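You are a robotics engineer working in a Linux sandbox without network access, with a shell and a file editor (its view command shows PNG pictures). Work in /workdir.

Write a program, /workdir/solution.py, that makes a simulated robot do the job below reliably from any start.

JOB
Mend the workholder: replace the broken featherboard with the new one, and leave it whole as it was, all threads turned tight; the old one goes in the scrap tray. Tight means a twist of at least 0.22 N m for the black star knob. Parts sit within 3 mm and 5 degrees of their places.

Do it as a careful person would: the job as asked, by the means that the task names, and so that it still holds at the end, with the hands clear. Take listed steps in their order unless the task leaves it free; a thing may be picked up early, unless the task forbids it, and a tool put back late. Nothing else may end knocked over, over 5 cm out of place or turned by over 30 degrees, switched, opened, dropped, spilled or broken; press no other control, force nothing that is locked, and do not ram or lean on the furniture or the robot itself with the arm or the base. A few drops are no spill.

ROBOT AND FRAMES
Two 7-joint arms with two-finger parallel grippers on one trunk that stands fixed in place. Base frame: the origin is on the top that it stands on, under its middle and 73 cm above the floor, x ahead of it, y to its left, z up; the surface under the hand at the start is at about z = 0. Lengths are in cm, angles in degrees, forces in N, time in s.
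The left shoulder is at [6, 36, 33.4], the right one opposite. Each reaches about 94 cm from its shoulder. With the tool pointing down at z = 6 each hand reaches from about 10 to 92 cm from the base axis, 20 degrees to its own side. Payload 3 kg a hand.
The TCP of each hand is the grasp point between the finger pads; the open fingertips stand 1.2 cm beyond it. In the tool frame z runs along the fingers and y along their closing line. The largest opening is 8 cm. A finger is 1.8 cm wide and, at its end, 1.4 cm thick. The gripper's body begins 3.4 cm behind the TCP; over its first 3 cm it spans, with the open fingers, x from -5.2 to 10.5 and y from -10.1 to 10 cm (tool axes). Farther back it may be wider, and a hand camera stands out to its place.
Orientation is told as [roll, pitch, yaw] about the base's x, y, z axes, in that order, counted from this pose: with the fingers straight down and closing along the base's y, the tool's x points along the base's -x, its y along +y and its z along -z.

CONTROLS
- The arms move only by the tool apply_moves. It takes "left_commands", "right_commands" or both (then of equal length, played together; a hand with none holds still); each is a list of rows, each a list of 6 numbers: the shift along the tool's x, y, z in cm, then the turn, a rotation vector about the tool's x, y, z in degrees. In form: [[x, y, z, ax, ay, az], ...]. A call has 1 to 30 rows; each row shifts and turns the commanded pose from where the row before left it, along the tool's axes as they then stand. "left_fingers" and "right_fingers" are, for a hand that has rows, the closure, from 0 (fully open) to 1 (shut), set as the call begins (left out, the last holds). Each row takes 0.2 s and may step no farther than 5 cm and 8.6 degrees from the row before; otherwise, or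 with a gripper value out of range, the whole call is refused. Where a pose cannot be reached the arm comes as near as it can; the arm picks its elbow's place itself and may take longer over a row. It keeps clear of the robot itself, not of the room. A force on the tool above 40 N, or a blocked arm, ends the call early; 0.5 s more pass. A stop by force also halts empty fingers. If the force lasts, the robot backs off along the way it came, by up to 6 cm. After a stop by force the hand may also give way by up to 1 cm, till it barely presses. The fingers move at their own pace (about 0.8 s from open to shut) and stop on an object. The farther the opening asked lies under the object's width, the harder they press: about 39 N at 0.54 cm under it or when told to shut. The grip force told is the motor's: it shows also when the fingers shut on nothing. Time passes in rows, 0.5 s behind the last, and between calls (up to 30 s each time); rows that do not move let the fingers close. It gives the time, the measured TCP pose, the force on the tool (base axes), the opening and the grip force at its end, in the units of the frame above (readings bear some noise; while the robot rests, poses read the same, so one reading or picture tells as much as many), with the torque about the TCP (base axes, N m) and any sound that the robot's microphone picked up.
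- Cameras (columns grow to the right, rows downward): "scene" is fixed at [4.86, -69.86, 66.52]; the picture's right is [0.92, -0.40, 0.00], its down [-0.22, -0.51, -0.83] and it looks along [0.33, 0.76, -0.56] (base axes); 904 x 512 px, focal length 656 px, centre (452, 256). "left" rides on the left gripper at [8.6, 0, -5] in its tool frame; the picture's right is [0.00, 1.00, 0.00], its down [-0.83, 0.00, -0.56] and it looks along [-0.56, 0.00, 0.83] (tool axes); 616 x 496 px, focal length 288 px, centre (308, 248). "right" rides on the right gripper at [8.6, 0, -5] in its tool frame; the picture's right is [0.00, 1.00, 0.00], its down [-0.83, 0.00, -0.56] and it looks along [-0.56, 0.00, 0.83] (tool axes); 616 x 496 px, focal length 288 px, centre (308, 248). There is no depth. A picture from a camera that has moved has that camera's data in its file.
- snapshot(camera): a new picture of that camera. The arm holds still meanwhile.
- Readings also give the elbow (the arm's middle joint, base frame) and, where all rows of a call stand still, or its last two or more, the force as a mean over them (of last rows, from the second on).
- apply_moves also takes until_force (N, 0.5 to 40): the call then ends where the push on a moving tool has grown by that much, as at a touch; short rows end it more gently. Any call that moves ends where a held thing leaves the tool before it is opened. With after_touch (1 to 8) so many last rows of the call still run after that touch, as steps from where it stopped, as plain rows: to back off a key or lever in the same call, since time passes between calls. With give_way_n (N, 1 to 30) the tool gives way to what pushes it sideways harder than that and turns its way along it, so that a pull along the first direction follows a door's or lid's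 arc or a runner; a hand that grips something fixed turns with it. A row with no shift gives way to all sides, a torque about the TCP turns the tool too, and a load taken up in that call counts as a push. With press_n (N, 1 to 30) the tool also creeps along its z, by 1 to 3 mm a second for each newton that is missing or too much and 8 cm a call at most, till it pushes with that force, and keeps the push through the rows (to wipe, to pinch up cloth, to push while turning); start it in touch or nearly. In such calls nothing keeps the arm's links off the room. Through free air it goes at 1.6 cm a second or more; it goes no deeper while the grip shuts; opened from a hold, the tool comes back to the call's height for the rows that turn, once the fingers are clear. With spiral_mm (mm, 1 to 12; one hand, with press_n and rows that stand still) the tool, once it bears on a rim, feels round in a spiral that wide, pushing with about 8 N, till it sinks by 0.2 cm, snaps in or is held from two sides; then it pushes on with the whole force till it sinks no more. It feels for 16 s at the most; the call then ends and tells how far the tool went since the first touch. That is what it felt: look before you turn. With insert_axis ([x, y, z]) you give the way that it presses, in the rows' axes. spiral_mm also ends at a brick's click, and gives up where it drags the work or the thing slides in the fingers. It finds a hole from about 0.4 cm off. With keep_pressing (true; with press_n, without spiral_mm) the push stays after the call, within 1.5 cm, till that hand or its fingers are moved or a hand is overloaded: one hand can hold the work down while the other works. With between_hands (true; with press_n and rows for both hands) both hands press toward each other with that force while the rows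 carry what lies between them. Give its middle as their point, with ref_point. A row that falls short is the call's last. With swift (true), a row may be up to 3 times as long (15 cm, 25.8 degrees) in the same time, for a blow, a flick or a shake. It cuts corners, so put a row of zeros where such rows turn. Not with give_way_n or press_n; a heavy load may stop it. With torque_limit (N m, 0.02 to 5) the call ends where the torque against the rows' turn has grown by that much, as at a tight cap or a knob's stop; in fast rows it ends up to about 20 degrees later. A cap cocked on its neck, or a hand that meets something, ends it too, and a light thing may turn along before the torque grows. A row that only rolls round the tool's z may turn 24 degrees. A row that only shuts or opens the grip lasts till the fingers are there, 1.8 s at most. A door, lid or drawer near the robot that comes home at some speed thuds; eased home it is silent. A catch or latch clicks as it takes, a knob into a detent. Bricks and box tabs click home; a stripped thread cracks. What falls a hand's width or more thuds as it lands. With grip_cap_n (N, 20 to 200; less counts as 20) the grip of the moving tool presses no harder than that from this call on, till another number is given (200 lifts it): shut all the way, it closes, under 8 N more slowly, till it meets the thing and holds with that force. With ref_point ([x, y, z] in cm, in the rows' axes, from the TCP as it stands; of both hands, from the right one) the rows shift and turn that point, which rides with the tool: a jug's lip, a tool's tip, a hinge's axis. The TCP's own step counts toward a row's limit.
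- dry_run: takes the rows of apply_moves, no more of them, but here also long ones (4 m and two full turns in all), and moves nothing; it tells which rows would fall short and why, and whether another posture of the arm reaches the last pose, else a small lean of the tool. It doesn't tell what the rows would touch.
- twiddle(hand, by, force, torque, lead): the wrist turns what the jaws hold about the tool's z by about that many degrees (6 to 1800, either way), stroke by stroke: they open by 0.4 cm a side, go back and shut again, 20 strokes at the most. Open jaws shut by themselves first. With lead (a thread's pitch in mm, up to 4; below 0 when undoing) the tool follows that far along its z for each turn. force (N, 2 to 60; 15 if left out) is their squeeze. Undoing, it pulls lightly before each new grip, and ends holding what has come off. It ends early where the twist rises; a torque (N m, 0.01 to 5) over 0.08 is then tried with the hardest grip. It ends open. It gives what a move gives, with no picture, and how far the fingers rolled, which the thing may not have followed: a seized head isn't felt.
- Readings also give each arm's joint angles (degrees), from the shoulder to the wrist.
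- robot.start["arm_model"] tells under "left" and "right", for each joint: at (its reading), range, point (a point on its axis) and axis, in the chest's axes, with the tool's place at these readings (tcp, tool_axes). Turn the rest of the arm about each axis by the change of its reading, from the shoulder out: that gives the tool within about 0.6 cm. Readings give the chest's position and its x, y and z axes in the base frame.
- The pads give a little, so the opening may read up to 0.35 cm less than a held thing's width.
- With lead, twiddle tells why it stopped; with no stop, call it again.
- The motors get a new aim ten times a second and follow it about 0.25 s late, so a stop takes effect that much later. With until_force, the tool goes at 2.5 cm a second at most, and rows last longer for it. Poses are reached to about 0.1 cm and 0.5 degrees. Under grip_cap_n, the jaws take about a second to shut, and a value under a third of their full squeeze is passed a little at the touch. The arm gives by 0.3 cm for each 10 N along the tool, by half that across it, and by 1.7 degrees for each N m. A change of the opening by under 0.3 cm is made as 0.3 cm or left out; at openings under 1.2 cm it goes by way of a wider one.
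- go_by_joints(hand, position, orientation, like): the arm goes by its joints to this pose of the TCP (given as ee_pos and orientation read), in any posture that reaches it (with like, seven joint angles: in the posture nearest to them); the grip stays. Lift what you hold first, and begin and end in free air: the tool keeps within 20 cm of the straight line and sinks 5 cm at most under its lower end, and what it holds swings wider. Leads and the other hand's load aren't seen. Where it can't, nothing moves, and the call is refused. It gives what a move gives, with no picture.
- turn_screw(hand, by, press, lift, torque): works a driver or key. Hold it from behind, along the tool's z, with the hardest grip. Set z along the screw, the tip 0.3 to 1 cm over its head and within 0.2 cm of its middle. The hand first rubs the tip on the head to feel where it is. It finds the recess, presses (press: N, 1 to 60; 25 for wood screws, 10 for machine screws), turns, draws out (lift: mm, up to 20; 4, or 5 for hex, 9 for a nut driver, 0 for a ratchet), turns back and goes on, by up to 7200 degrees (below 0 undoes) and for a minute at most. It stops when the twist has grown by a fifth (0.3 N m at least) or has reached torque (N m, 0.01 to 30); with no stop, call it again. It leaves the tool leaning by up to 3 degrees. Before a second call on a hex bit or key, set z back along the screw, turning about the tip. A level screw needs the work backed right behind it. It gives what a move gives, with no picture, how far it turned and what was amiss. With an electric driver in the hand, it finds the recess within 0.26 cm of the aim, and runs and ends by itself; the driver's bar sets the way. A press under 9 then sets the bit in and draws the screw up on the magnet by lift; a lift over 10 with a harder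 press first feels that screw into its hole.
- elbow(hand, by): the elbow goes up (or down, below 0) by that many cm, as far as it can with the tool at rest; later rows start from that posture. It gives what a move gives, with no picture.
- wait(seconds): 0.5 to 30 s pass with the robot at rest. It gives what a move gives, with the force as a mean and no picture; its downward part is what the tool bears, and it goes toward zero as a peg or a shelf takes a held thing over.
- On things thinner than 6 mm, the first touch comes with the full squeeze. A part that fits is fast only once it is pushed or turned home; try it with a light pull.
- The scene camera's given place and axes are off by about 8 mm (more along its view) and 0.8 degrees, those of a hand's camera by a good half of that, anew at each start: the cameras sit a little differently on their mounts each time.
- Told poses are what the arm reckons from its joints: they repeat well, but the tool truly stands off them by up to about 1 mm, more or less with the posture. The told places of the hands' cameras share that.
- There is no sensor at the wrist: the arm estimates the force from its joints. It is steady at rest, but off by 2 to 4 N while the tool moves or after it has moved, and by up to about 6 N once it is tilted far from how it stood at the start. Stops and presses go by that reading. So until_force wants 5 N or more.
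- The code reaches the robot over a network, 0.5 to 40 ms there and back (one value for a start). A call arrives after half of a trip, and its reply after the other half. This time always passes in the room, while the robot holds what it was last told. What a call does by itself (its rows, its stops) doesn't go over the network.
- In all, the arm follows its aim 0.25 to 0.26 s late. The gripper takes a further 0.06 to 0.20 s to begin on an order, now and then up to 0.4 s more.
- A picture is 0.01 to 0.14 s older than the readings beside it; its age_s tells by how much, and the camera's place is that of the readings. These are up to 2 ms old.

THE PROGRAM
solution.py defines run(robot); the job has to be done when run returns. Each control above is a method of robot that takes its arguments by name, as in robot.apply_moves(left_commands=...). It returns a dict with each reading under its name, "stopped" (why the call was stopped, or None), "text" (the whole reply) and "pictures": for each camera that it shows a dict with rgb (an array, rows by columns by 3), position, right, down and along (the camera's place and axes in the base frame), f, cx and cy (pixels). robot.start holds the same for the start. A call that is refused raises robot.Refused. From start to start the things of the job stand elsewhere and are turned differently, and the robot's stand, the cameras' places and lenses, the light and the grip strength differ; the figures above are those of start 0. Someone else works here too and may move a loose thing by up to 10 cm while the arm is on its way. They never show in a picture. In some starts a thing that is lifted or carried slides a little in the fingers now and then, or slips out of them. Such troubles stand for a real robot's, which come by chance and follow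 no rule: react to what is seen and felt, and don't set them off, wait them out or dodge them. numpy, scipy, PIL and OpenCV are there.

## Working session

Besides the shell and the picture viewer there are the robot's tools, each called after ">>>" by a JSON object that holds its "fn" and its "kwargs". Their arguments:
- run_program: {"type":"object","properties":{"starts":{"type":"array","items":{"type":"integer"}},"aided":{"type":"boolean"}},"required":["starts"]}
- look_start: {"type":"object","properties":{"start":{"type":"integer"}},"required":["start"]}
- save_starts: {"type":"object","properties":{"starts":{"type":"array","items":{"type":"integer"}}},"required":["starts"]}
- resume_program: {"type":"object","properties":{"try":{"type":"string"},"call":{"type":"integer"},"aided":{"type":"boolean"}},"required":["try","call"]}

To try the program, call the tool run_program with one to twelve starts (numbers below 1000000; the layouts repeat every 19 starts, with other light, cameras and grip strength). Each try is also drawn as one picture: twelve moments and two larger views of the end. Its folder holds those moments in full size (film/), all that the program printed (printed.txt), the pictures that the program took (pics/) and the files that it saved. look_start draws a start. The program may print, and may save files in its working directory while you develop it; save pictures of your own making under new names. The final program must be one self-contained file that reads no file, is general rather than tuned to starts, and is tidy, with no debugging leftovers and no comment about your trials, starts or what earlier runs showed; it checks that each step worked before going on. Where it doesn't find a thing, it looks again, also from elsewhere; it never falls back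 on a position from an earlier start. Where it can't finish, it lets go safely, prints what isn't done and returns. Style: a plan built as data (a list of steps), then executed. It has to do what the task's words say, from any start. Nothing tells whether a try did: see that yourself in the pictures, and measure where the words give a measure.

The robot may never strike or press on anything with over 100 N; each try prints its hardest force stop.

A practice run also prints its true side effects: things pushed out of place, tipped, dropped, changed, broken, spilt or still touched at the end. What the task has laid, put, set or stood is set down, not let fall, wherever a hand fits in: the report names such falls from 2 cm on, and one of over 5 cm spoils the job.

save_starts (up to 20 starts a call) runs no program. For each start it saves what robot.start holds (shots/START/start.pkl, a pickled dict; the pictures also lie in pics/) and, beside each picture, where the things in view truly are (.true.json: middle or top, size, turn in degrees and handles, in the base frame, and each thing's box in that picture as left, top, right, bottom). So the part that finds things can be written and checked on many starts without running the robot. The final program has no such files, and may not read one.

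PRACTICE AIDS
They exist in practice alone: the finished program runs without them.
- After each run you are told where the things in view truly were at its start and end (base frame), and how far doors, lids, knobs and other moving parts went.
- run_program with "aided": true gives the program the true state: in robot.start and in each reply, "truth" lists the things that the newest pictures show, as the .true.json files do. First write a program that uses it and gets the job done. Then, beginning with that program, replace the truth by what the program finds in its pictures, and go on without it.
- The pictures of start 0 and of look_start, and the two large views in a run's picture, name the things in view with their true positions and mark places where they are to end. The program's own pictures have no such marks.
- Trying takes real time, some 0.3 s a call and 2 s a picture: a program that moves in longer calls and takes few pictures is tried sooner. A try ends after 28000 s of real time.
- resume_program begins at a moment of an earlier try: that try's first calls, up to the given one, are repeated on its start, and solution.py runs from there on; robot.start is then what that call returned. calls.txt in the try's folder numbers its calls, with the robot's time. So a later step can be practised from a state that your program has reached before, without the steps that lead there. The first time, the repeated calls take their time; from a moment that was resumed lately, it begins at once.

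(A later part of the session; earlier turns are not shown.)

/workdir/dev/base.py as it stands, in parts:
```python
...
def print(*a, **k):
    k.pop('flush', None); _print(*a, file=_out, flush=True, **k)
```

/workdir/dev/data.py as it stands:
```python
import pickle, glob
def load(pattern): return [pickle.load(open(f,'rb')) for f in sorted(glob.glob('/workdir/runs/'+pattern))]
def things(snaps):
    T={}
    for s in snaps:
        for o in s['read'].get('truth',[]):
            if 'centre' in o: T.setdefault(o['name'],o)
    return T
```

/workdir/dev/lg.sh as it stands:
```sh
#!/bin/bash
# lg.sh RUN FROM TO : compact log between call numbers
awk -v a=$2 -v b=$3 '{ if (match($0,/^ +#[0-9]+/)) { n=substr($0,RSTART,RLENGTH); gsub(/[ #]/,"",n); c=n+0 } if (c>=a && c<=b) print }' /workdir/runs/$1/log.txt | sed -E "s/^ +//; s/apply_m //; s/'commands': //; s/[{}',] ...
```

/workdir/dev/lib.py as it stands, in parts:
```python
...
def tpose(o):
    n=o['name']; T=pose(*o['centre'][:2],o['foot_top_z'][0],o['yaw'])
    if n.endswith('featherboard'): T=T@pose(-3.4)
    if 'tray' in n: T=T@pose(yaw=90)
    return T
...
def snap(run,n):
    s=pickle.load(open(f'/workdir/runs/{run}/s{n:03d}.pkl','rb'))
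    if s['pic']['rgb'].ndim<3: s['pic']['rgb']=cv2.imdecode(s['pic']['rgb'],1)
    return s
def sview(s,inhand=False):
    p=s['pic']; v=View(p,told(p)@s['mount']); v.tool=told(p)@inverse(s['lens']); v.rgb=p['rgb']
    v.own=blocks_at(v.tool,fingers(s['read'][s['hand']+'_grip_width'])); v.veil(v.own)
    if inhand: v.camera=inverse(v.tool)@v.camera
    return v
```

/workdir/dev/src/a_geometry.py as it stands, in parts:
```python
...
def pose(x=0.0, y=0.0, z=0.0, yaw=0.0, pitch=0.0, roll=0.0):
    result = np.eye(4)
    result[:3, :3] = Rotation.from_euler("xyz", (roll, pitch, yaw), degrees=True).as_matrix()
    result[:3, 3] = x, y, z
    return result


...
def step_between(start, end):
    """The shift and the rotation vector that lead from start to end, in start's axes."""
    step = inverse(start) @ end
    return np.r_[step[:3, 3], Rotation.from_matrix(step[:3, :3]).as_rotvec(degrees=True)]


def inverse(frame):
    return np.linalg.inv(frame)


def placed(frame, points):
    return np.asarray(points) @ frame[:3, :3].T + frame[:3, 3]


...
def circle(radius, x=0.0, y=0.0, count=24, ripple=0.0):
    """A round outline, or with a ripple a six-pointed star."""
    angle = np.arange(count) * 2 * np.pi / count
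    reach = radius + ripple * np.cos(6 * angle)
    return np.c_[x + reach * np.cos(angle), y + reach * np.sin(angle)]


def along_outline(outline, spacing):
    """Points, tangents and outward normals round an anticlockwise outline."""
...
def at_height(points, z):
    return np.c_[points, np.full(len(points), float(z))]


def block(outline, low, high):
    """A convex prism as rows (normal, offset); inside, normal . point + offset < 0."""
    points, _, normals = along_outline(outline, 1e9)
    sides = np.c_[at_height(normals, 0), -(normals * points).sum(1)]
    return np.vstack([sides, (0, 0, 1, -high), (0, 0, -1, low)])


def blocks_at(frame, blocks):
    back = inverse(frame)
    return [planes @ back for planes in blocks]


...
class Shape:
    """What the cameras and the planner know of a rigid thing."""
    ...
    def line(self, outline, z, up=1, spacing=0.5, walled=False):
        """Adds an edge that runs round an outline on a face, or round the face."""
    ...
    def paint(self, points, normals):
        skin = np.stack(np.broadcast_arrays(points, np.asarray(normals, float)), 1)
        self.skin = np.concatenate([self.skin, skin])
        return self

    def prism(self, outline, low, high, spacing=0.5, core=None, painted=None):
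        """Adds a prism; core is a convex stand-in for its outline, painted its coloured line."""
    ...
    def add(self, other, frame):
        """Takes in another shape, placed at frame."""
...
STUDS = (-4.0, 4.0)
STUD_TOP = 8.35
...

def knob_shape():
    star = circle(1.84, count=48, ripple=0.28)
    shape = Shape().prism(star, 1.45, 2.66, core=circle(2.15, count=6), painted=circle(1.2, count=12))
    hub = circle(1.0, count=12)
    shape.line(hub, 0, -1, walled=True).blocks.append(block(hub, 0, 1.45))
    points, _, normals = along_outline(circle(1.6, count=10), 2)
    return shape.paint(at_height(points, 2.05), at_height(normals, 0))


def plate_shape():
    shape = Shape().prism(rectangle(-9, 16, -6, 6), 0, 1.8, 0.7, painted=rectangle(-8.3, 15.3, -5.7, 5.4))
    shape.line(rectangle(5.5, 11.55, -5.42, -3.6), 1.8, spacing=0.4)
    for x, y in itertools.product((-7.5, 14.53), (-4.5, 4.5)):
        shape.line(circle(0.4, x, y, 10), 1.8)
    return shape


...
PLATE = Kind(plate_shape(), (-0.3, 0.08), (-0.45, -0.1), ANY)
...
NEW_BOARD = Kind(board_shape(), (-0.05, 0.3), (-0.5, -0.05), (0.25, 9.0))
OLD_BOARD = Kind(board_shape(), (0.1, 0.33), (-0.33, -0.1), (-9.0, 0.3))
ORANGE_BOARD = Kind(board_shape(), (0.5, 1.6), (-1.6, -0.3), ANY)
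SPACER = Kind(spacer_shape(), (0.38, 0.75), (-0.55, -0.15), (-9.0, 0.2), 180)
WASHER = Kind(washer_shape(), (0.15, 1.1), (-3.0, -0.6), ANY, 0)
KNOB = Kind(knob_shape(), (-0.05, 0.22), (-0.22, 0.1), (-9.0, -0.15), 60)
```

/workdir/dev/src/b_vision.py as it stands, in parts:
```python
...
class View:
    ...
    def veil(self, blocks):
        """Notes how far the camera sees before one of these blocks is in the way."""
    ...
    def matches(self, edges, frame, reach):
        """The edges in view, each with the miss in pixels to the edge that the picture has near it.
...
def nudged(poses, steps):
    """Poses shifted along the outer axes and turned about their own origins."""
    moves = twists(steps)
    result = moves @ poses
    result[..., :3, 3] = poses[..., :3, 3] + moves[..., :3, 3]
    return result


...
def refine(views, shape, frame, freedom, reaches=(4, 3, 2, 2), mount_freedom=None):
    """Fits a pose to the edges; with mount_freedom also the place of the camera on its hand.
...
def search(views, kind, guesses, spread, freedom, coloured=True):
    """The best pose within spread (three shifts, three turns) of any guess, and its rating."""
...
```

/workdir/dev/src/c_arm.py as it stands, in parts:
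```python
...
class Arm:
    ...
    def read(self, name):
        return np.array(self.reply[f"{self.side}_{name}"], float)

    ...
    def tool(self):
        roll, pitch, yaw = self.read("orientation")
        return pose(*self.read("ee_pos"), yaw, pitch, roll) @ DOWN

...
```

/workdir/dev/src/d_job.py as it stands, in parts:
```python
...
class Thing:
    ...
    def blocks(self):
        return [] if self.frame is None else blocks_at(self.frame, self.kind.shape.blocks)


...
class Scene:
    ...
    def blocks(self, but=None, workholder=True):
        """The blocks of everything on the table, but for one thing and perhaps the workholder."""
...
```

View /workdir/m.png

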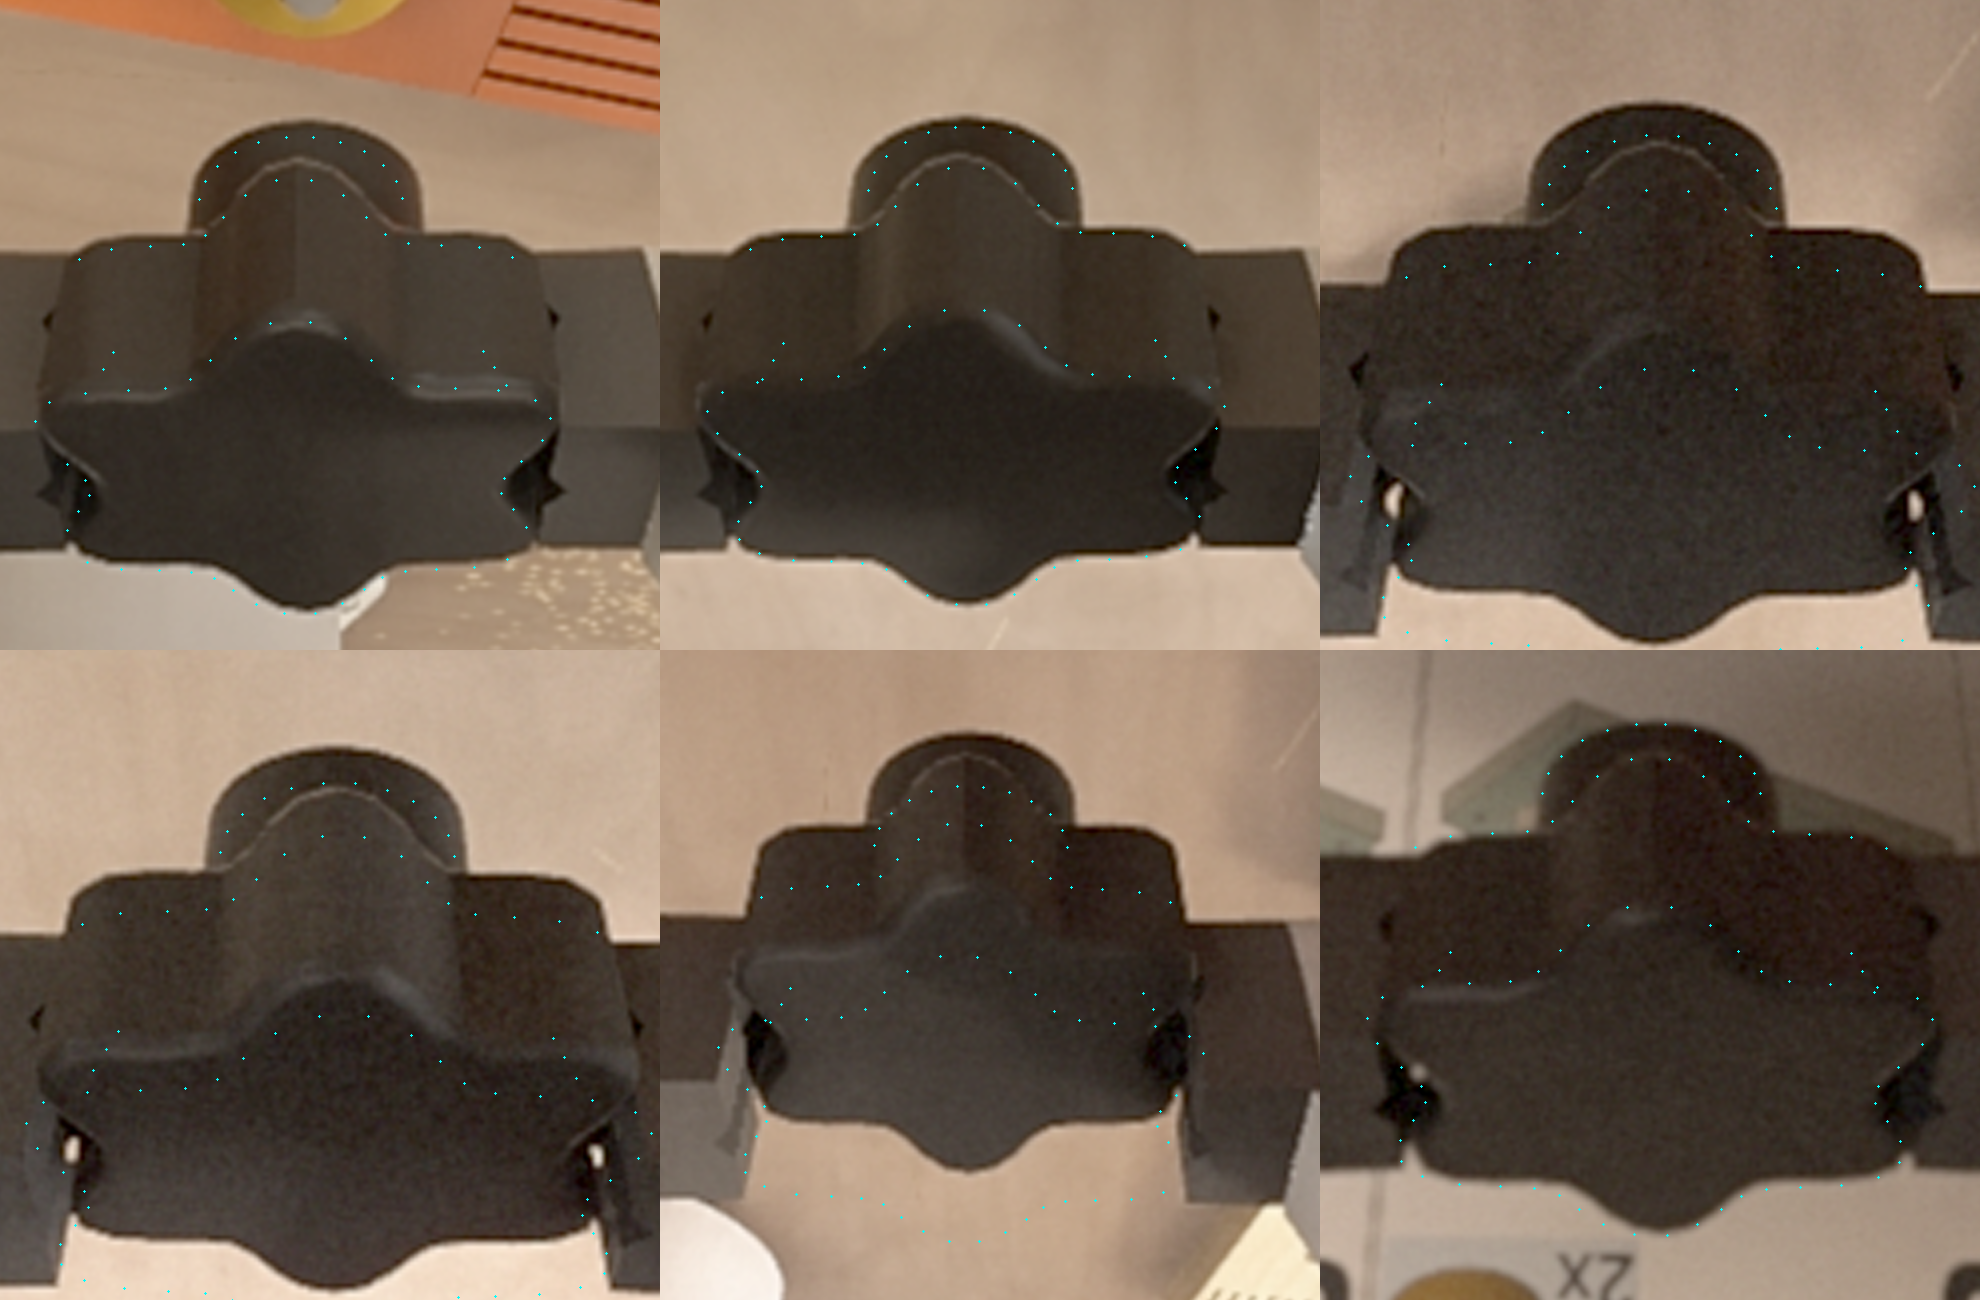

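```bash
cd /workdir && W=150 dev/lg.sh 010_start1 205 365 | grep -vE "^> (take|set_down|put_aside|recover|slide_on|fit|scrap)|fingers: 0\.[0-4]" | sed -E 's/ t[0-9.]+ / /; s/ Mz -?0(\.[0-9]+)?//'
```

```text
#205 l 8 [35.39 0.74 13.42] [-0.3 0 -89.9] F [2.6 0.4 0.1] w 3.9 
#206 snap s015
T thick brass washer 12.8 -15.3 0.4 -90 0
search ([35.44 0.6 5.2] -90 0.0) 0.95
search ([34.19 -8.79 -0] -90.1 0.0) 0.64
> sight left orange fb  (True ([35.44 0.6 5.2] -90 0.0))
#208 l 1 [35.41 0.61 13.43] [-0.2 0.2 -89.8] F [2.7 1.5 0.8] w 7.1 
#209 l 4 [35.34 0.61 8.56] [0.2 0 -90.3] F [0.6 1.9 0.6] w 7.1 
#210 l 6 uf: 9 [35.44 0.65 6.66] [0.2 0 -90.3] F [2.1 0.1 2] w 7.1 
#211 l 1 fingers: 1 [35.43 0.65 6.54] [0.2 0.1 -90.3] F [3.4 1.6 0.6] w 5.37 
#212 l 7 [35.38 0.68 13.57] [0.2 0.1 -90.3] F [0 2.7 -1.2] w 5.37 
#213 l 19 [42.9 32.23 13.52] [0.1 0 -60.3] F [2 -0.2 0] w 5.37 
#214 snap s016
T orange fb 44.7 29.1 12.9 -60 0
search ([-0.13 0.08 1.36] 179.6 180.0) 0.97
> look_in_hand left ([-0.13 0.08 1.36] [0 -0 0.4] 0.0)
#215 l 1 [42.73 32.16 13.42] [0.1 -0.1 -60.3] F [3.2 0.5 0.5] w 5.37 
#216 l 6 [42.75 32.2 4.82] [0.1 -0.1 -60.3] F [1.4 1.5 0.8] w 5.37 
#217 l 6 uf: 9 [42.77 32.15 1.9] [0.1 0 -60.3] F [1.5 1.3 -0.3] w 5.37 
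#218 l 7 uf: 6 [42.85 32.17 1.33] [0.1 0 -60.2] F [0.2 1.4 1.9] w 5.37 STOP r6 touch
#220 l 5 [42.69 32.2 13.48] [0.1 -0.1 -60.3] F [3.1 2.6 -0.9] w 6.57 
== attempt put_aside spacer call 220
> route spacer table ((right ([0 -0 1.6] 180 0.0)) None)
#221 l 5 [42.75 32.23 32.02] [0.2 -0.1 -60.3] F [3 2.2 -0.2] w 6.57 
#222 l 7 [40.04 24.7 55.99] [0.2 21.6 -18.3] F [3.2 0.4 0.9] w 6.57 
#223 r 14 [35.47 0.61 13.52] [-0.1 0.1 90] F [-1.6 -0.2 0.6] w 8 
#224 snap s017
T orange fb 44.6 29 0.7 -60 0
search ([35.75 0.51 3.2] -89.4 0.0) 0.55
search ([34.37 9.74 0] 141.7 0.0) 0.15
> sight right spacer  (True ([35.75 0.51 3.2] -89.4 0.0))
#225 r 11 [37.06 2.71 20.24] [0 0.2 5.8] F [-0.7 -0.6 0.3] w 8 
#226 snap s018
search ([36.15 0.5 2.67] -89.7 0.8) 0.86
#227 r 6 [38.42 -6.27 20.22] [0.1 -0.4 45.8] F [-0.8 1.2 1.1] w 8 
#228 snap s019
search ([35.97 0.87 2.66] -89.7 0.3) 0.78
#229 r 7 [35.58 2.53 20.2] [-0.2 0.1 96.1] F [-0.6 -0.9 -0.9] w 8 
#230 snap s020
search ([35.55 1.08 2.58] -89.8 0.9) 0.73
#231 r 12 [32.99 2.3 26.18] [-0.1 0.2 -174.1] F [0.3 0.8 0.1] w 8 
#232 snap s021
search ([35.09 0.41 2.73] -89.7 0.5) 0.85
#233 r 3 [34.5 -6.67 20.23] [0.1 -0.2 -174.2] F [-1.2 0.7 0.8] w 8 
#234 snap s022
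search ([34.98 0.47 2.56] -90.1 0.9) 0.91
> calibrate right spacer  (([35.43 0.6 3.2] -90 0.0) [0.16 -0.31 -0.77 -0.34 -0.37 0.07])
> route spacer table ((right ([0 -0 1.6] 180 0.0)) None)
#235 r 12 [35.42 0.56 13.5] [0.1 0.3 89.6] F [-1 0.9 1.7] w 8 
#236 snap s023
search ([35.61 0.42 3.2] -89.9 0.0) 0.83
search ([36.56 4.04 -0] 89.8 0.0) 0.1
> sight right spacer  (True ([35.61 0.42 3.2] -89.9 0.0))
#238 r 1 [35.43 0.57 13.48] [-0.1 -0.2 89.9] F [-0.6 1 1.8] w 5.7 
#239 r 5 [35.47 0.56 7.22] [0 -0.1 89.9] F [-0.2 0 1.7] w 5.7 
#240 r 7 uf: 9 [35.45 0.59 4.8] [0 0 89.9] F [-1.6 0.9 2.1] w 5.7 
#241 r 1 fingers: 1 [35.45 0.59 4.8] [0 0 89.9] F [-1.5 1.1 2.3] w 3.94 
#242 r 9 [35.41 0.53 13.57] [0 0 89.9] F [0.5 0 -0.3] w 3.94 
#243 r 13 [42.91 -32.94 13.58] [0 0 89.9] F [-0.2 1.1 -0.1] w 3.94 
#244 snap s024
T walnut spacer 42.9 -33 13 -90 0
search ([-0 0 1.6] 0.1 179.5) 0.96
> look_in_hand right ([-0 0 1.6] [-0.7 0 179.9] 0.5)
#245 r 1 [42.93 -32.87 13.53] [0.2 0.5 89.9] F [-1.1 0.3 0.4] w 3.94 
#246 r 6 [42.91 -32.98 5.09] [0.2 0.4 89.9] F [-0.3 -0.4 0.9] w 3.94 
#247 r 6 uf: 9 [42.92 -32.98 2.22] [0.2 0.4 89.9] F [-0.3 0.5 0.1] w 3.94 
#248 r 7 uf: 6 [42.95 -32.93 1.6] [0.2 0.3 89.9] F [-0.1 -0.1 1.2] w 3.94 STOP r6 touch
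#250 r 5 [42.92 -32.95 13.52] [0.1 0.3 89.9] F [-0.8 0 0.3] w 5.14 
== attempt scrap broken fb call 250
> route broken fb tray ((right ([0 -0 1.75] 180 0.0)) None)
#251 r 9 [35.41 -4.45 13.5] [0.1 0.5 89.9] F [0.1 0.2 0.9] w 5.14 
#252 snap s025
T walnut spacer 42.9 -33 1 -90 0
search ([35.59 0.43 1.8] -90 0.0) 0.86
search ([35.95 2.83 -0] -90.1 0.0) 0.63
> sight right broken fb  (True ([35.59 0.43 1.8] -90 0.0))
#254 r 2 [35.44 0.54 13.46] [0.1 0.2 89.9] F [-0.8 0.2 0.2] w 7.14 
#255 r 6 [35.5 0.56 5.15] [0.1 0 89.9] F [-1.4 0.4 0.8] w 7.14 
#256 r 4 uf: 9 [35.49 0.58 3.98] [0 0 89.9] F [-0.9 0.7 0.2] w 7.14 
#257 r 1 fingers: 1 [35.49 0.58 3.98] [0 0 90] F [-0.4 1 0.3] w 5.3 
#258 r 10 [35.42 0.58 13.45] [0.1 0 89.9] F [-1.2 0.5 -1.4] w 5.3 
#259 r 10 [25.65 1.01 19.98] [0.2 -0.3 14.8] F [-0.3 -0.2 -0.1] w 5.3 
#260 snap s026
T broken fb 22.2 0.1 18.5 -165 0
search ([25.61 18.25 -0] 14.3 0.0) 0.88
search ([25.61 18.25 -0] 14.3 0.0) 0.88
> sight right scrap tray  (True ([25.61 18.25 -0] 14.3 0.0))
#261 r 7 [28.95 19.09 13.51] [-0.1 -0.1 14.3] F [-0.2 0.5 0.2] w 5.3 
#262 snap s027
T broken fb 25.5 18.2 12 -166 0
search ([0.04 -0.01 2.17] -0.1 179.6) 0.87
> look_in_hand right ([0.04 -0.01 2.17] [0.6 -0.1 -179.9] 0.4)
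#263 r 1 [28.95 19.06 13.54] [0.2 0.3 14.3] F [-0.5 0.5 0.1] w 5.3 
#264 r 5 [28.99 19.14 6.1] [0.3 0.3 14.3] F [-1.3 1.4 0.3] w 5.3 
#265 r 6 uf: 9 [28.93 19.09 3.23] [0.2 0.3 14.3] F [-0.8 0.7 -0.5] w 5.3 
#266 r 7 uf: 6 [28.9 19.14 2.59] [0.2 0.2 14.3] F [-1 1.1 2.4] w 5.3 STOP r6 touch
#268 r 5 [28.96 19.04 13.53] [0.2 0.2 14.3] F [0.3 1.2 -0.1] w 6 
#269 r 1 [28.97 19.05 13.51] [0.2 0.2 14.3] F [0.1 1.2 -0.3] w 6 
#270 snap s028
T broken fb 25.5 18.3 1.1 -166 0
search ([28.96 19.1 0.4] -165.7 0.0) 0.99
search ([29.29 19.17 0] -165.5 0.0) 0.82
> sight right broken fb  (True ([28.96 19.1 0.4] -165.7 0.0))
== attempt fit new fb call 270
> route new fb studs ((right ([-2 0 1.75] 180 0.0)) None)
#271 r 16 [38.7 -29.1 13.39] [0.3 -0.3 76.4] F [0.3 1.3 0] w 6 
#272 snap s029
search ([31.88 -27 0] -103.4 0.0) 0.86
search ([31.88 -27 0] -103.4 0.0) 0.86
> sight right new fb  (True ([31.88 -27 0] -103.4 0.0))
#274 r 2 [32.29 -25.06 13.44] [0 0 76.8] F [-0.2 -0.1 1.3] w 7.1 
#275 r 7 [32.28 -25.06 3.36] [-0.1 0.1 76.4] F [-0.1 0.1 0.9] w 7.1 
#276 r 5 uf: 9 [32.27 -25.04 1.74] [0 0 76.3] F [-1.5 0.2 1.7] w 7.1 
#277 r 1 fingers: 1 [32.26 -25.03 1.74] [0 0 76.4] F [-1.6 0.4 1.4] w 5.33 
#278 r 12 [32.28 -25.06 13.5] [0 0 76.4] F [0.1 0.6 -0.7] w 5.33 
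#279 r 11 [35.34 2.63 13.47] [0 0 89.6] F [-1.1 -0.6 -0.7] w 5.33 
#280 elbow r by: 20 [35.33 2.55 13.43] [0 -0.1 89.7] F [-0.6 0.2 -1.3] w 5.33 
X [right hand out of reach approached as far as the arm can: row 1]
#281 snap s030
T new fb 35.3 -2.8 12.4 -90 0
search ([1.91 -0.01 1.71] -0.1 179.7) 0.97
> look_in_hand right ([1.91 -0.01 1.71] [0.4 0.2 -179.9] 0.3)
#282 r 1 [35.35 2.56 13.47] [-0.2 0.6 90.1] F [-1.2 0.1 -0.8] w 5.33 
#283 r 5 [35.43 2.52 10.51] [-0.2 0.6 90.1] F [-0.5 0.6 0.2] w 5.33 
#284 r 1 [35.4 2.54 10.42] [-0.2 0.6 90.1] F [-0.6 1.2 0.1] w 5.33 
#285 r 8 uf: 8 [35.44 2.57 9.97] [-0.2 0.6 90.1] F [0 0.7 -0.3] w 5.33 STOP r6 touch
#286 r 10 press_n: 10 spiral_mm: 4 [35.58 2.46 4.48] [-0.1 -0.9 89.6] F [-1.2 -1.7 2.7] w 5.33 STOP r10 the force on the tool passed its l
X [the right tool went since the first touch: [0.13 -0.07 -0.3] stops so far: 1 the hardest at 40 N]
#287 r 2 uf: 15 [35.58 2.44 4.42] [-0.2 -1.1 89.6] F [-1.1 -0.2 0.4] w 5.33 STOP r2 touch
#288 r 10 press_n: 15 give_way_n: 3 [35.56 2.44 4.3] [-0.4 -1.5 89.7] F [0.1 0.3 -0.5] w 5.33 STOP r4 the force on the tool passed its limit at
X [stops so far: 2 the hardest at 40 N]
#290 r 4 [35.56 2.43 13.47] [-0.4 -1.5 89.7] F [-1.1 0.2 -1] w 6.54 
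#291 r 2 [35.6 -2.58 13.56] [-0.4 -1.6 89.7] F [0.2 1.8 1.2] w 6.54 
#292 snap s031
T new fb 35.5 -2.9 2.5 -90 0
search ([35.6 0.38 1.8] -90.1 0.0) 0.93
search ([48.24 2.32 -0] 97.4 0.0) 0.76
> sight right new fb  (True ([35.6 0.38 1.8] -90.1 0.0))
== attempt fit spacer call 292
> route spacer studs ((right ([0 -0 1.6] 180 0.0)) None)
#293 r 9 [42.88 -32.93 13.62] [-0.1 -0.1 90] F [-0.2 0.8 0.7] w 6.54 
#294 snap s032
search ([43.06 -33.08 -0] -90.1 0.0) 0.96
search ([43.06 -33.08 0] 89.9 0.0) 0.96
> sight right spacer  (True ([43.06 -33.08 -0] -90.1 0.0))
#296 r 1 [43.02 -33.09 13.6] [-0.1 0.2 90] F [-1.8 0.9 0.7] w 5.74 
#297 r 7 [43.03 -33.06 4] [0 0.1 90] F [-0.6 0 0.5] w 5.74 
#298 r 7 uf: 9 [43.02 -33.13 1.65] [0 0.1 90] F [-1.5 0.8 -0.1] w 5.74 
#299 r 1 fingers: 1 [43.02 -33.13 1.65] [0 0.1 90] F [-1.3 1 0.2] w 3.94 
#300 r 12 [43.03 -33.04 13.5] [0.3 0 90] F [-0.7 0.9 -1.3] w 3.94 
#301 r 13 [35.35 0.58 13.48] [0.2 0.2 89.9] F [-1 0.3 -0.7] w 3.94 
#302 snap s033
T walnut spacer 35.3 0.7 12.8 -90 0
search ([-0.18 -0.01 1.64] -0 179.4) 0.91
> look_in_hand right ([-0.18 -0.01 1.64] [0.9 0.1 -180] 0.6)
#303 r 1 [35.44 0.42 13.45] [0 0.9 89.9] F [-1.4 0.9 -0.7] w 3.94 
#304 r 5 [35.45 0.44 10.43] [0 0.8 89.9] F [-0.8 -0.4 0.7] w 3.94 
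#305 r 1 [35.45 0.41 10.31] [0 0.9 89.9] F [-1.3 0.3 0.7] w 3.94 
#306 r 8 uf: 8 [35.44 0.4 9.21] [0 0.9 89.9] F [-1 0.2 0.3] w 3.94 
#307 r 12 uf: 15 [35.46 0.43 4.86] [0 0.3 90] F [-2.1 -0.8 6.9] w 3.94 
#309 r 4 [35.44 0.41 13.47] [0.2 0.7 90.1] F [-1 0.1 -0.6] w 5.14 
#310 r 1 [35.45 0.41 13.44] [0.2 0.8 90.1] F [-0.8 0 -0.5] w 5.14 
#311 snap s034
search ([35.56 0.47 3.2] -90 0.0) 0.92
search ([34.7 10.06 -0] 141.4 0.0) 0.14
> sight right spacer  (True ([35.56 0.47 3.2] -90 0.0))
== attempt fit orange fb call 311
> route orange fb studs ((right ([2 0 1.4] 180 0.0)) None)
#312 r 8 [38.95 30.33 13.44] [0.1 0.1 119.9] F [-1 -0.3 0.9] w 5.14 
#313 snap s035
search ([43.05 32.07 0] -60.2 0.0) 0.97
search ([43.05 32.07 0] -60.2 0.0) 0.97
> sight right orange fb  (True ([43.05 32.07 0] -60.2 0.0))
#315 r 2 [44.07 30.34 13.48] [0.1 0 120] F [-0.6 1.3 1.6] w 7.14 
#316 r 7 [44.14 30.33 3.42] [0 0 119.9] F [-0.8 0.4 0.7] w 7.14 
#317 r 6 uf: 9 [44.11 30.34 1.44] [0 0 119.9] F [-1.3 0.2 1.2] w 7.14 
#318 r 1 fingers: 1 [44.1 30.35 1.41] [0 0 119.9] F [-0.7 0.4 1.4] w 5.37 
#319 r 13 [44.11 30.29 13.52] [0 0 119.9] F [-0.7 0.5 -1] w 5.37 
#320 r 16 [35.46 -1.46 13.44] [-0.2 0.1 90.1] F [-0.5 -0.5 0] w 5.37 
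#321 elbow r by: 20 [35.47 -1.43 13.46] [-0.2 0.1 90.2] F [-0.6 0.3 0.2] w 5.37 
X [right hand out of reach approached as far as the arm can: row 1]
#322 snap s036
T orange fb 35.5 -2.9 12.8 -90 0
search ([-2.03 -0.01 1.38] 0.1 179.7) 0.96
> look_in_hand right ([-2.03 -0.01 1.38] [-0.4 0.3 179.9] 0.3)
#323 r 1 [35.5 -1.42 13.54] [0.2 -0.1 90.2] F [-0.9 0.8 0.1] w 5.37 
#324 r 5 [35.52 -1.47 10.27] [0.2 -0.1 90.1] F [-0.8 0.5 -0.8] w 5.37 
#325 r 1 [35.37 -1.42 10.12] [0.2 -0.1 90.2] F [-0.7 -0.2 -0.3] w 5.37 
#326 r 8 uf: 8 [35.36 -1.37 9.76] [0.2 -0.2 90] F [0.6 0.1 -0.4] w 5.37 STOP r6 touch
#327 r 10 press_n: 10 spiral_mm: 4 [35.51 -1.43 6.63] [0 0 90.6] F [-0.9 -0.5 1.2] w 5.37 STOP r10 it sank and bears again or is held from two 
X [the right tool went since the first touch: [0.14 -0.06 -3.13]]
#328 r 1 uf: 15 [35.51 -1.43 6.63] [0 0 90.7] F [-2.3 -1.9 6.7] w 5.37 
#330 r 3 [35.51 -1.4 13.49] [-0.1 0 90.7] F [-0.8 0.2 0.2] w 6.57 
#331 r 6 [35.57 -1.43 13.5] [0 -0.1 50.1] F [-1.3 0.4 0.3] w 6.57 
#332 snap s037
T orange fb 35.5 -2.8 5.9 -89 0
search ([35.6 0.49 5.2] -89.5 0.0) 0.92
search ([39.3 -1.31 -0] -89.5 0.0) 0.46
> sight right orange fb  (True ([35.6 0.49 5.2] -89.5 0.0))
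== attempt fit front washer call 332
> route front washer studs ((left ([-0 0 1.35] -45 0.0)) ([37.92 -25.4 -0] -90 0.0))
#333 r 5 [35.5 -1.45 31.97] [0 -0.2 50.3] F [-1.3 0.2 -1.7] w 6.57 
#334 r 10 [41.22 -28.89 56.07] [0 21.6 11.4] F [0 0.8 -0.3] w 6.57 
#335 l 19 [12.72 -15.28 13.49] [-0.1 0.3 -135.5] F [0.6 2 0.3] w 6.57 
#336 snap s038
search ([12.77 -15.22 -0] -92.8 0.0) 0.95
search ([12.77 -15.22 0] 10.4 0.0) 0.97
> sight left front washer  (True ([12.77 -15.22 -0] -92.8 0.0))
#338 l 1 [12.71 -15.19 13.52] [0 -0.1 -135] F [3 0.7 -1.3] w 4.47 
#339 l 8 [12.72 -15.2 2.72] [-0.1 -0.1 -135] F [1.9 2.8 -0.8] w 4.47 
#340 l 4 uf: 9 [12.72 -15.2 1.31] [0 -0.1 -135] F [2.3 2.6 1] w 4.47 
#341 l 1 fingers: 1 [12.72 -15.19 1.33] [0 -0.1 -135] F [2 2.4 1.1] w 2.69 
#342 l 13 [12.7 -15.17 13.46] [0 -0.1 -135.1] F [2.5 1.2 -2.5] w 2.69 
#343 l 10 [37.85 -25.32 13.46] [0 -0.2 -135] F [1.8 1.2 0.3] w 2.69 
#344 snap s039
T thick brass washer 37.8 -25.3 12.5 -90 0
search ([0.02 0.08 1.34] 135.4 179.8) 0.86
> look_in_hand left ([0.02 0.08 1.34] [-0 -0.2 44.6] 0.2)
#345 l 1 [37.81 -25.31 13.43] [0 -0.1 -134.5] F [2 0.7 -1.4] w 2.69 
#346 l 6 [37.78 -25.37 4.75] [0 -0.1 -134.6] F [4.1 1.5 0.1] w 2.69 
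#347 l 6 uf: 9 [37.78 -25.33 1.92] [0 -0.1 -134.5] F [2.3 1.5 1] w 2.69 
#348 l 7 uf: 6 [37.81 -25.4 1.34] [0 -0.1 -134.5] F [2.9 1 1.2] w 2.69 STOP r7 touch
#349 l 1 fingers: 0.51 [37.85 -25.3 1.33] [0 -0.1 -134.5] F [3.1 1.1 1] w 3.9 
#350 l 5 [37.83 -25.26 13.53] [0.1 0 -134.5] F [3.7 1.2 0.4] w 3.9 
> route front washer studs ((left ([-0 -0 1.35] 30 0.0)) None)
#351 l 10 [37.91 -25.28 13.4] [0.1 -0.3 -59.8] F [3.1 0.1 0.7] w 3.9 
#352 snap s040
T thick brass washer 37.8 -25.3 0.4 -89 0
search ([37.76 -25.28 -0] -90.1 0.0) 0.97
search ([37.76 -25.27 0] -2.4 0.0) 0.97
> sight left front washer  (True ([37.76 -25.28 -0] -90.1 0.0))
#354 l 1 [37.82 -25.27 13.54] [-0.2 0.1 -60] F [3.8 1 0.6] w 4.5 
#355 l 8 [37.7 -25.28 2.83] [0.1 -0.2 -60.1] F [2.5 3.8 0.4] w 4.5 
#356 l 4 uf: 9 [37.77 -25.23 1.37] [0.1 -0.1 -60.1] F [1.9 2.8 0.1] w 4.5 
#357 l 1 fingers: 1 [37.77 -25.23 1.37] [0.1 -0.2 -60.1] F [1.9 2.7 0.1] w 2.58 
#358 l 13 [37.78 -25.22 13.42] [0.1 -0.1 -60.1] F [1.1 1.6 -1.5] w 2.58 
#359 l 8 [35.47 -3.29 13.42] [0.1 -0.2 -60] F [0.6 2.7 -1.5] w 2.58 
#360 snap s041
T thick brass washer 35.5 -3.4 12.5 -89 0
search ([-0.14 0.08 1.42] -149.9 179.1) 0.93
> look_in_hand left ([-0.14 0.08 1.42] [0 -0.9 -30.1] 0.9)
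#361 l 1 [35.25 -3.28 13.44] [0.3 0.9 -60.1] F [3.4 1.1 -1.8] w 2.58 
#362 l 5 [35.33 -3.35 10.21] [0.3 1 -60.1] F [0.5 0.2 0] w 2.58 
#363 l 1 [35.33 -3.35 10.08] [0.3 1 -60.1] F [3.2 0.8 0.9] w 2.58 
#364 l 8 uf: 8 [35.36 -3.36 9.02] [0.3 0.8 -60.1] F [5.2 -0.4 2.5] w 2.52 
#365 l 3 uf: 15 [35.37 -3.35 7.96] [0.3 0.8 -60] F [5.6 1.4 3.6] w 2.52 
```

```bash
cd /workdir && grep -h -A3 "elbow" runs/010*/log.txt | grep elbow | cut -c1-220 | head; grep -h -B1 "elbow" runs/010*/log.txt | grep -v elbow | grep -o "q \[.*" | head; python3 - <<'EOF'
import json,glob
for f in glob.glob('/workdir/shots/0/pics/*scene*.true.json'):
    d=json.load(open(f)); 
    for o in (d if isinstance(d,list) else d['things']): print({k:v for k,v in o.items() if k not in('box',)})
EOF
cat > dev/t5.py <<'EOF'
exec(open('/workdir/dev/lib.py').read())
from scipy.optimize import minimize
H=[];S=[]
for f in sorted(glob.glob('/workdir/runs/010*/s*.pkl')):
    run,n=f.split('/')[-2],int(f[-7:-4]); s=snap(run,n)
    if n<7: continue
    if s['held'] and 'knob' in s['held'][0]:
        v=sview(s,True); t=max([o for o in s['read']['truth'] if 'knob' in o['name']],key=lambda o:o['centre'][2])
        g=inverse(v.tool)@pose(*t['centre'][:2],t['centre'][2]-1.33,t['yaw'])
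        if t['tilt']<=1 and len(H)<12: H.append((v,g))
    elif not s['held']:
        v=sview(s)
        for t in s['read']['truth']:
            if 'knob' in t['name'] and t['tilt']==0 and np.hypot(*(np.array(t['centre'][:2])-v.tool[:2,3]))<6 and len(S)<12 and t['centre'][2] in(1.4,8.7):
                S.append((v,pose(*t['centre'][:2],0 if t['centre'][2]<2 else 7.4,t['yaw'])))
print(len(H),len(S))
def shp(p):
    rh,z0,R0,a0,z1,R1,a1=p
    sh=Shape().line(circle(R0,count=48,ripple=a0),z0,-1,walled=True).line(circle(R1,count=48,ripple=a1),z1,1,walled=True).line(circle(rh,count=24),0,-1,walled=True)
    return sh
def cost(p,show=False):
    sh=shp(p); c=0
    for L,fr in ((H,(.3,.1,.3,0,0,2)),(S,(.3,.3,0,0,0,2))):
        for v,g in L:
            F,_=refine([v],sh,g,fr,(6,4,3,2))
            _,_,m,w=v.matches(sh.edges,F,3); c-=(w*np.exp(-m**2/1.0)).sum()/len(w)
            if show: print(step_between(g,F)[:3],round((w*np.exp(-m**2/1.0)).sum()/len(w),2))
    return c/(len(H)+len(S))
p0=np.array([1.1,1.4,1.84,.28,2.7,1.76,.28]); print(cost([1,1.45,1.84,.28,2.66,1.84,.28]),cost(p0))
r=minimize(cost,p0,method='Nelder-Mead',options=dict(maxfev=260,initial_simplex=np.vstack([p0,p0+np.eye(7)*.05])))
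print(r.x.round(3).tolist(),r.fun); cost(r.x,True)
EOF
export OMP_NUM_THREADS=1 OPENBLAS_NUM_THREADS=1; time python3 dev/t5.py
```

```text
    #280 elbow r {'by': 20.0} t535.4 [35.33, 2.55, 13.43] [0.0, -0.1, 89.7] F [-0.6, 0.2, -1.3] Mz 0.24 w 5.33 q [-79.0, -14.0, 134.0, 140.0, 20.0, 32.0, -51.0] 
    #321 elbow r {'by': 20.0} t626.8 [35.47, -1.43, 13.46] [-0.2, 0.1, 90.2] F [-0.6, 0.3, 0.2] Mz 0.03 w 5.37 q [-98.0, -6.0, 149.0, 146.0, 6.0, 28.0, -45.0] 
    #182 elbow l {'by': 20.0} t378.0 [-6.59, -18.33, 13.55] [0.3, -0.1, -90.2] F [-0.1, -0.1, 0.3] Mz 0.1 w 2.71 q [31.0, 67.0, 80.0, 120.0, -74.0, 71.0, 56.0] 
    #190 elbow l {'by': 20.0} t339.4 [35.38, 54.54, 13.47] [0.0, -0.3, -89.9] F [-0.9, 0.9, 1.1] Mz -0.14 w 4.92 q [11.0, -14.0, -49.0, 165.0, -23.0, 26.0, -106.0] 
    #231 elbow l {'by': 20.0} t445.3 [45.41, 11.98, 13.58] [-0.2, 0.3, -89.8] F [-1.3, -1.0, -0.1] Mz -0.17 w 5.34 q [86.0, 11.0, -52.0, 144.0, 17.0, 30.0, -70.0] 
    #240 elbow l {'by': 20.0} t462.4 [35.44, 45.5, 19.55] [-0.2, -0.1, -89.9] F [-1.9, 1.5, 0.0] Mz 0.0 w 6.54 q [-8.0, -30.0, -12.0, 170.0, -9.0, 40.0, -101.0] 
    #257 elbow l {'by': 20.0} t499.5 [40.46, 40.53, 19.52] [0.2, 0.0, -89.9] F [-0.9, 1.2, 1.6] Mz 0.01 w 5.13 q [11.0, -23.0, -21.0, 164.0, -13.0, 38.0, -88.0] 
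    #266 elbow l {'by': 20.0} t519.9 [22.45, 65.64, 19.92] [-0.1, 0.1, -56.2] F [1.1, 0.3, 0.9] Mz -0.14 w 5.31 q [-44.0, -25.0, -20.0, 165.0, -13.0, 39.0, -108.0] 
    #336 elbow l {'by': 20.0} t695.0 [40.53, 40.47, 19.46] [-0.1, 0.1, -90.1] F [-0.5, 0.1, 0.1] Mz -0.17 w 6.54 q [-34.0, -24.0, 30.0, 164.0, 18.0, 39.0, -111.0] 
    #356 elbow l {'by': 20.0} t733.9 [40.42, 36.49, 19.5] [0.6, -0.3, 69.8] F [-2.1, 0.1, 0.6] Mz -0.06 w 3.72 q [-32.0, -26.0, 35.0, 164.0, 22.0, 40.0, 53.0] 
q [-48.0, -43.0, 104.0, 136.0, 59.0, 50.0, -76.0] 
q [-56.0, -19.0, 110.0, 145.0, 33.0, 33.0, -64.0] 
q [31.0, 66.0, 80.0, 120.0, -74.0, 71.0, 56.0] 
q [39.0, -44.0, -84.0, 160.0, -65.0, 49.0, -78.0] 
q [117.0, 57.0, -84.0, 139.0, 70.0, 62.0, -104.0] 
q [28.0, -44.0, -55.0, 168.0, -46.0, 52.0, -75.0] 
q [31.0, -28.0, -44.0, 163.0, -30.0, 42.0, -76.0] 
q [-10.0, -38.0, -57.0, 162.0, -43.0, 50.0, -86.0] 
q [-49.0, -28.0, 47.0, 162.0, 31.0, 42.0, -120.0] 
q [-44.0, -30.0, 50.0, 163.0, 33.0, 44.0, 46.0] 
{'name': 'new featherboard', 'centre': [20.1, -15.5, 0.7], 'size': [19.8, 5.4, 1.4], 'yaw': 40.0, 'tilt': 0, 'foot_top_z': [0.0, 1.4]}
{'name': 'walnut spacer', 'centre': [40.5, 5.5, 4.2], 'size': [12.0, 4.0, 2.0], 'yaw': -90.0, 'tilt': 0, 'foot_top_z': [3.2, 5.2]}
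{'name': 'orange featherboard', 'centre': [40.5, 2.1, 5.9], 'size': [19.8, 5.4, 1.4], 'yaw': -90.0, 'tilt': 0, 'foot_top_z': [5.2, 6.6]}
{'name': 'thick brass washer', 'centre': [40.5, 9.5, 7.0], 'size': [2.8, 2.8, 0.8], 'yaw': -90.0, 'tilt': 0, 'foot_top_z': [6.6, 7.4]}
{'name': 'thick brass washer', 'centre': [40.5, 1.5, 7.0], 'size': [2.8, 2.8, 0.8], 'yaw': -90.0, 'tilt': 0, 'foot_top_z': [6.6, 7.4]}
{'name': 'black star knob', 'centre': [40.5, 9.5, 8.7], 'size': [4.3, 3.8, 2.7], 'yaw': -90.0, 'tilt': 0, 'foot_top_z': [7.4, 10.1]}
{'name': 'black star knob', 'centre': [40.5, 1.5, 8.7], 'size': [4.3, 3.8, 2.7], 'yaw': -90.0, 'tilt': 0, 'foot_top_z': [7.4, 10.1]}
{'name': 'broken featherboard', 'centre': [40.5, 2.1, 2.5], 'size': [19.8, 5.4, 1.4], 'yaw': -90.0, 'tilt': 0, 'foot_top_z': [1.8, 3.2]}
{'name': 'feather scrap', 'top': [48.2, 34.5, 0.4], 'size': [10.4, 23.4], 'yaw': -74.0}
{'name': 'scrap tray', 'centre': [48.2, 34.5, 1.5], 'size': [11.0, 24.0, 3.0], 'yaw': -74.0, 'tilt': 0, 'foot_top_z': [0.0, 3.0]}
{'name': 'featherboard leaflet', 'centre': [66.5, 2.3, 13.3], 'size': [42.0, 19.3, 26.5], 'yaw': -92.0, 'tilt': 0, 'foot_top_z': [0.0, 26.5]}
12 12
-0.5218015622828754 -0.6020185347658659
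[1.1, 1.381, 1.796, 0.307, 2.728, 1.765, 0.298] -0.6245803141509555
[-0.09 -0.04 -0.03] 0.59
[-0.06 -0.1  -0.06] 0.65
[ 0.   -0.05 -0.08] 0.59
[ 0.06 -0.08 -0.09] 0.64
[ 0.08 -0.01 -0.06] 0.72
[ 0.03  0.   -0.1 ] 0.73
[ 0.07  0.02 -0.04] 0.77
[ 0.   -0.06 -0.09] 0.68
[-0.   -0.   -0.04] 0.7
[ 0.   -0.08 -0.11] 0.8
[ 0.16 -0.17 -0.17] 0.54
[ 0.06 -0.13 -0.12] 0.52
[-0.02 -0.11 -0.  ] 0.57
[-0.02 -0.15  0.  ] 0.58
[-0.15 -0.07 -0.  ] 0.59
[-0.17 -0.09 -0.  ] 0.59
[-0.07 -0.02  0.  ] 0.59
[-0.01  0.05 -0.  ] 0.49
[-0.02  0.12  0.  ] 0.52
[-0.   -0.08 -0.  ] 0.61
[ 0.01 -0.09  0.  ] 0.66
[ 0.02 -0.04  0.  ] 0.61
[-0.09 -0.16  0.  ] 0.64
[ 0.08 -0.06  0.  ] 0.61
real	4m8.151s
user	3m58.787s
sys	0m8.705s
```

```bash
cd /workdir && python3 - <<'EOF'
import re
p='dev/src/a_geometry.py'; s=open(p).read()
old=s[s.index("def knob_shape"):s.index("def plate_shape")]
new='''def knob_shape():
    star = circle(1.79, count=48, ripple=0.3)
    shape = Shape().prism(star, 1.38, 2.7, core=circle(2.15, count=6), painted=circle(1.2, count=12))
    hub = circle(1.1, count=20)
    shape.line(hub, 0, -1, walled=True).blocks.append(block(circle(1.1, count=8), 0, 1.38))
    points, _, normals = along_outline(circle(1.6, count=10), 2)
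    return shape.paint(at_height(points, 2.05), at_height(normals, 0))


'''
open(p,'w').write(s.replace(old,new))
EOF
cat > dev/t6.py <<'EOF'
exec(open('/workdir/dev/lib.py').read())
K={'broken':OLD_BOARD,'new':NEW_BOARD,'spacer':SPACER,'orange':ORANGE_BOARD,'washer':WASHER,'knob':KNOB}
kind=lambda n:[k for w,k in K.items() if w in n][0]
TRUE={'010_start1':pose(35.5,.5,0,-90),'010_start7':pose(35.5,40.5,0,-90)}
studs=Shape()
for x in STUDS: studs.line(circle(.33,x,count=12),STUD_TOP)
for run in TRUE:
  for f in sorted(glob.glob(f'/workdir/runs/{run}/s*.pkl')):
    n=int(f[-7:-4]); s=snap(run,n)
    if not s['held'] or n<28: continue
    name,g=s['held']; k=kind(name); v=sview(s); P=s['frames']['workholder'][0]
    if np.hypot(*(v.tool[:2,3]-P[:2,3]))>7: continue
    t=[o for o in s['read']['truth'] if name.split()[-1 if name.split()[0] in('front','rear') else 0] in o['name'] and o['centre'][2]>11]
    if not t or t[0]['tilt']>1: continue
    T=tpose(t[0]); vh=sview(s,True)
    if k is KNOB: g=inverse(v.tool)@T
    steps=grid=np.array(list(itertools.product(np.arange(-.5,.6,.25),[0],np.arange(-.5,1.3,.25),[0],[0],[0])),float)
    tilt=0 if k in(KNOB,WASHER) else 1
    g,sc=search([vh],k,nudged(np.tile(g,(len(steps),1,1)),steps),(.15,.05,.15,0,0,.5),(.5,.1,.5,tilt,2*tilt,1),coloured=False)
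    E=v.tool@g
    seated={m:F for m,(F,se) in s['frames'].items() if se}
    bl=[b for m,F in seated.items() for b in blocks_at(F,kind(m).shape.blocks)]
    v.veil(v.own+blocks_at(E,k.shape.blocks)+bl)
    A=Shape().add(PLATE.shape,pose()); B=Shape().add(PLATE.shape,pose())
    for m,F in seated.items():
        if kind(m) not in (KNOB,WASHER): B.add(kind(m).shape,inverse(P)@F)
    C=Shape().add(B,pose()).add(studs,pose())
    true=(T[:2,3]-TRUE[run][:2,3]); out=[]
    for sh in (None,A,B,C):
        F=P if sh is None else refine([v],sh,P,(.3,.3,0,0,0,.5),(4,3,2,2))[0]
        at=placed(inverse(P),E[:3,3])*(1,0,0)
        out.append((E[:2,3]-placed(F,at)[:2])-(T[:2,3]-placed(TRUE[run],at)[:2]))
    print(run[-1],n,s['hand'][0],name[:12].ljust(12),round(sc,2),*out)
EOF
export OMP_NUM_THREADS=1 OPENBLAS_NUM_THREADS=1; time python3 dev/t6.py
```

```text
1 30 r new featherb 0.96 [ 0.2  -0.27] [ 0.2  -0.27] [ 0.2  -0.27] [ 0.2  -0.27]
1 33 r spacer       0.91 [ 0.24 -0.21] [ 0.05 -0.07] [ 0.27 -0.18] [ 0.27 -0.18]
1 36 r orange feath 0.96 [ 0.13 -0.19] [-0.04 -0.07] [-0.04 -0.07] [-0.04 -0.07]
1 41 l front washer 0.92 [0.   0.05] [-0.    0.07] [0.1  0.07] [-0.    0.09]
1 44 l rear washer  0.83 [-0.03  0.06] [-0.02  0.09] [ 0.15 -0.11] [ 0.11 -0.1 ]
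1 47 l front knob   0.86 [0.07 0.  ] [ 0.04 -0.  ] [ 0.18 -0.04] [ 0.19 -0.03]
1 48 l front knob   0.88 [ 0.04 -0.06] [ 0.02 -0.05] [ 0.17 -0.08] [ 0.17 -0.07]
1 49 l front knob   0.89 [0.02 0.  ] [0.01 0.  ] [ 0.14 -0.06] [ 0.15 -0.04]
1 50 l front knob   0.88 [ 0.1  -0.07] [ 0.07 -0.06] [ 0.21 -0.08] [ 0.21 -0.07]
1 51 l front knob   0.83 [ 0.05 -0.09] [ 0.03 -0.09] [ 0.17 -0.15] [ 0.04 -0.09]
1 52 l front knob   0.87 [ 0.11 -0.08] [ 0.08 -0.07] [ 0.21 -0.13] [ 0.21 -0.12]
7 29 l spacer       0.95 [ 0.05 -0.04] [0.03 0.01] [ 0.04 -0.06] [ 0.04 -0.06]
7 32 l orange feath 0.97 [-0.05 -0.03] [-0.08  0.  ] [-0.05 -0.04] [-0.05 -0.04]
7 35 l front washer 0.87 [-0.03 -0.  ] [-0.02 -0.03] [-0.03 -0.03] [-0.03 -0.03]
7 38 l rear washer  0.97 [0.03 0.08] [-0.01  0.07] [-0.02  0.08] [-0.02  0.07]
7 41 l front knob   0.71 [-0.09 -0.  ] [-0.11 -0.  ] [-0.11 -0.  ] [-0.11 -0.  ]
7 42 l front knob   0.7 [-0.17 -0.05] [-0.16 -0.08] [-0.17 -0.07] [-0.17 -0.07]
7 43 l front knob   0.66 [-0.09 -0.06] [-0.08 -0.09] [-0.1  -0.07] [-0.1  -0.07]
7 44 l front knob   0.72 [-0.05 -0.05] [-0.02 -0.04] [-0.04 -0.04] [-0.04 -0.03]
7 47 l rear knob    0.67 [-0.   -0.12] [-0.03 -0.08] [-0.05 -0.09] [-0.05 -0.08]
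7 48 l rear knob    0.73 [-0.08 -0.03] [-0.12 -0.02] [-0.11 -0.02] [-0.11 -0.02]
7 49 l rear knob    0.72 [-0.08 -0.03] [-0.11 -0.01] [-0.1  -0.01] [-0.1  -0.01]
7 50 l rear knob    0.76 [-0.09 -0.08] [-0.13 -0.05] [-0.11 -0.05] [-0.11 -0.05]
7 51 l rear knob    0.78 [-0.05 -0.18] [-0.05 -0.14] [-0.06 -0.14] [-0.06 -0.14]
7 52 l rear knob    0.84 [ 0.01 -0.1 ] [-0.02 -0.07] [-0.02 -0.07] [-0.02 -0.07]
real	1m42.195s
user	1m41.187s
sys	0m0.964s
```

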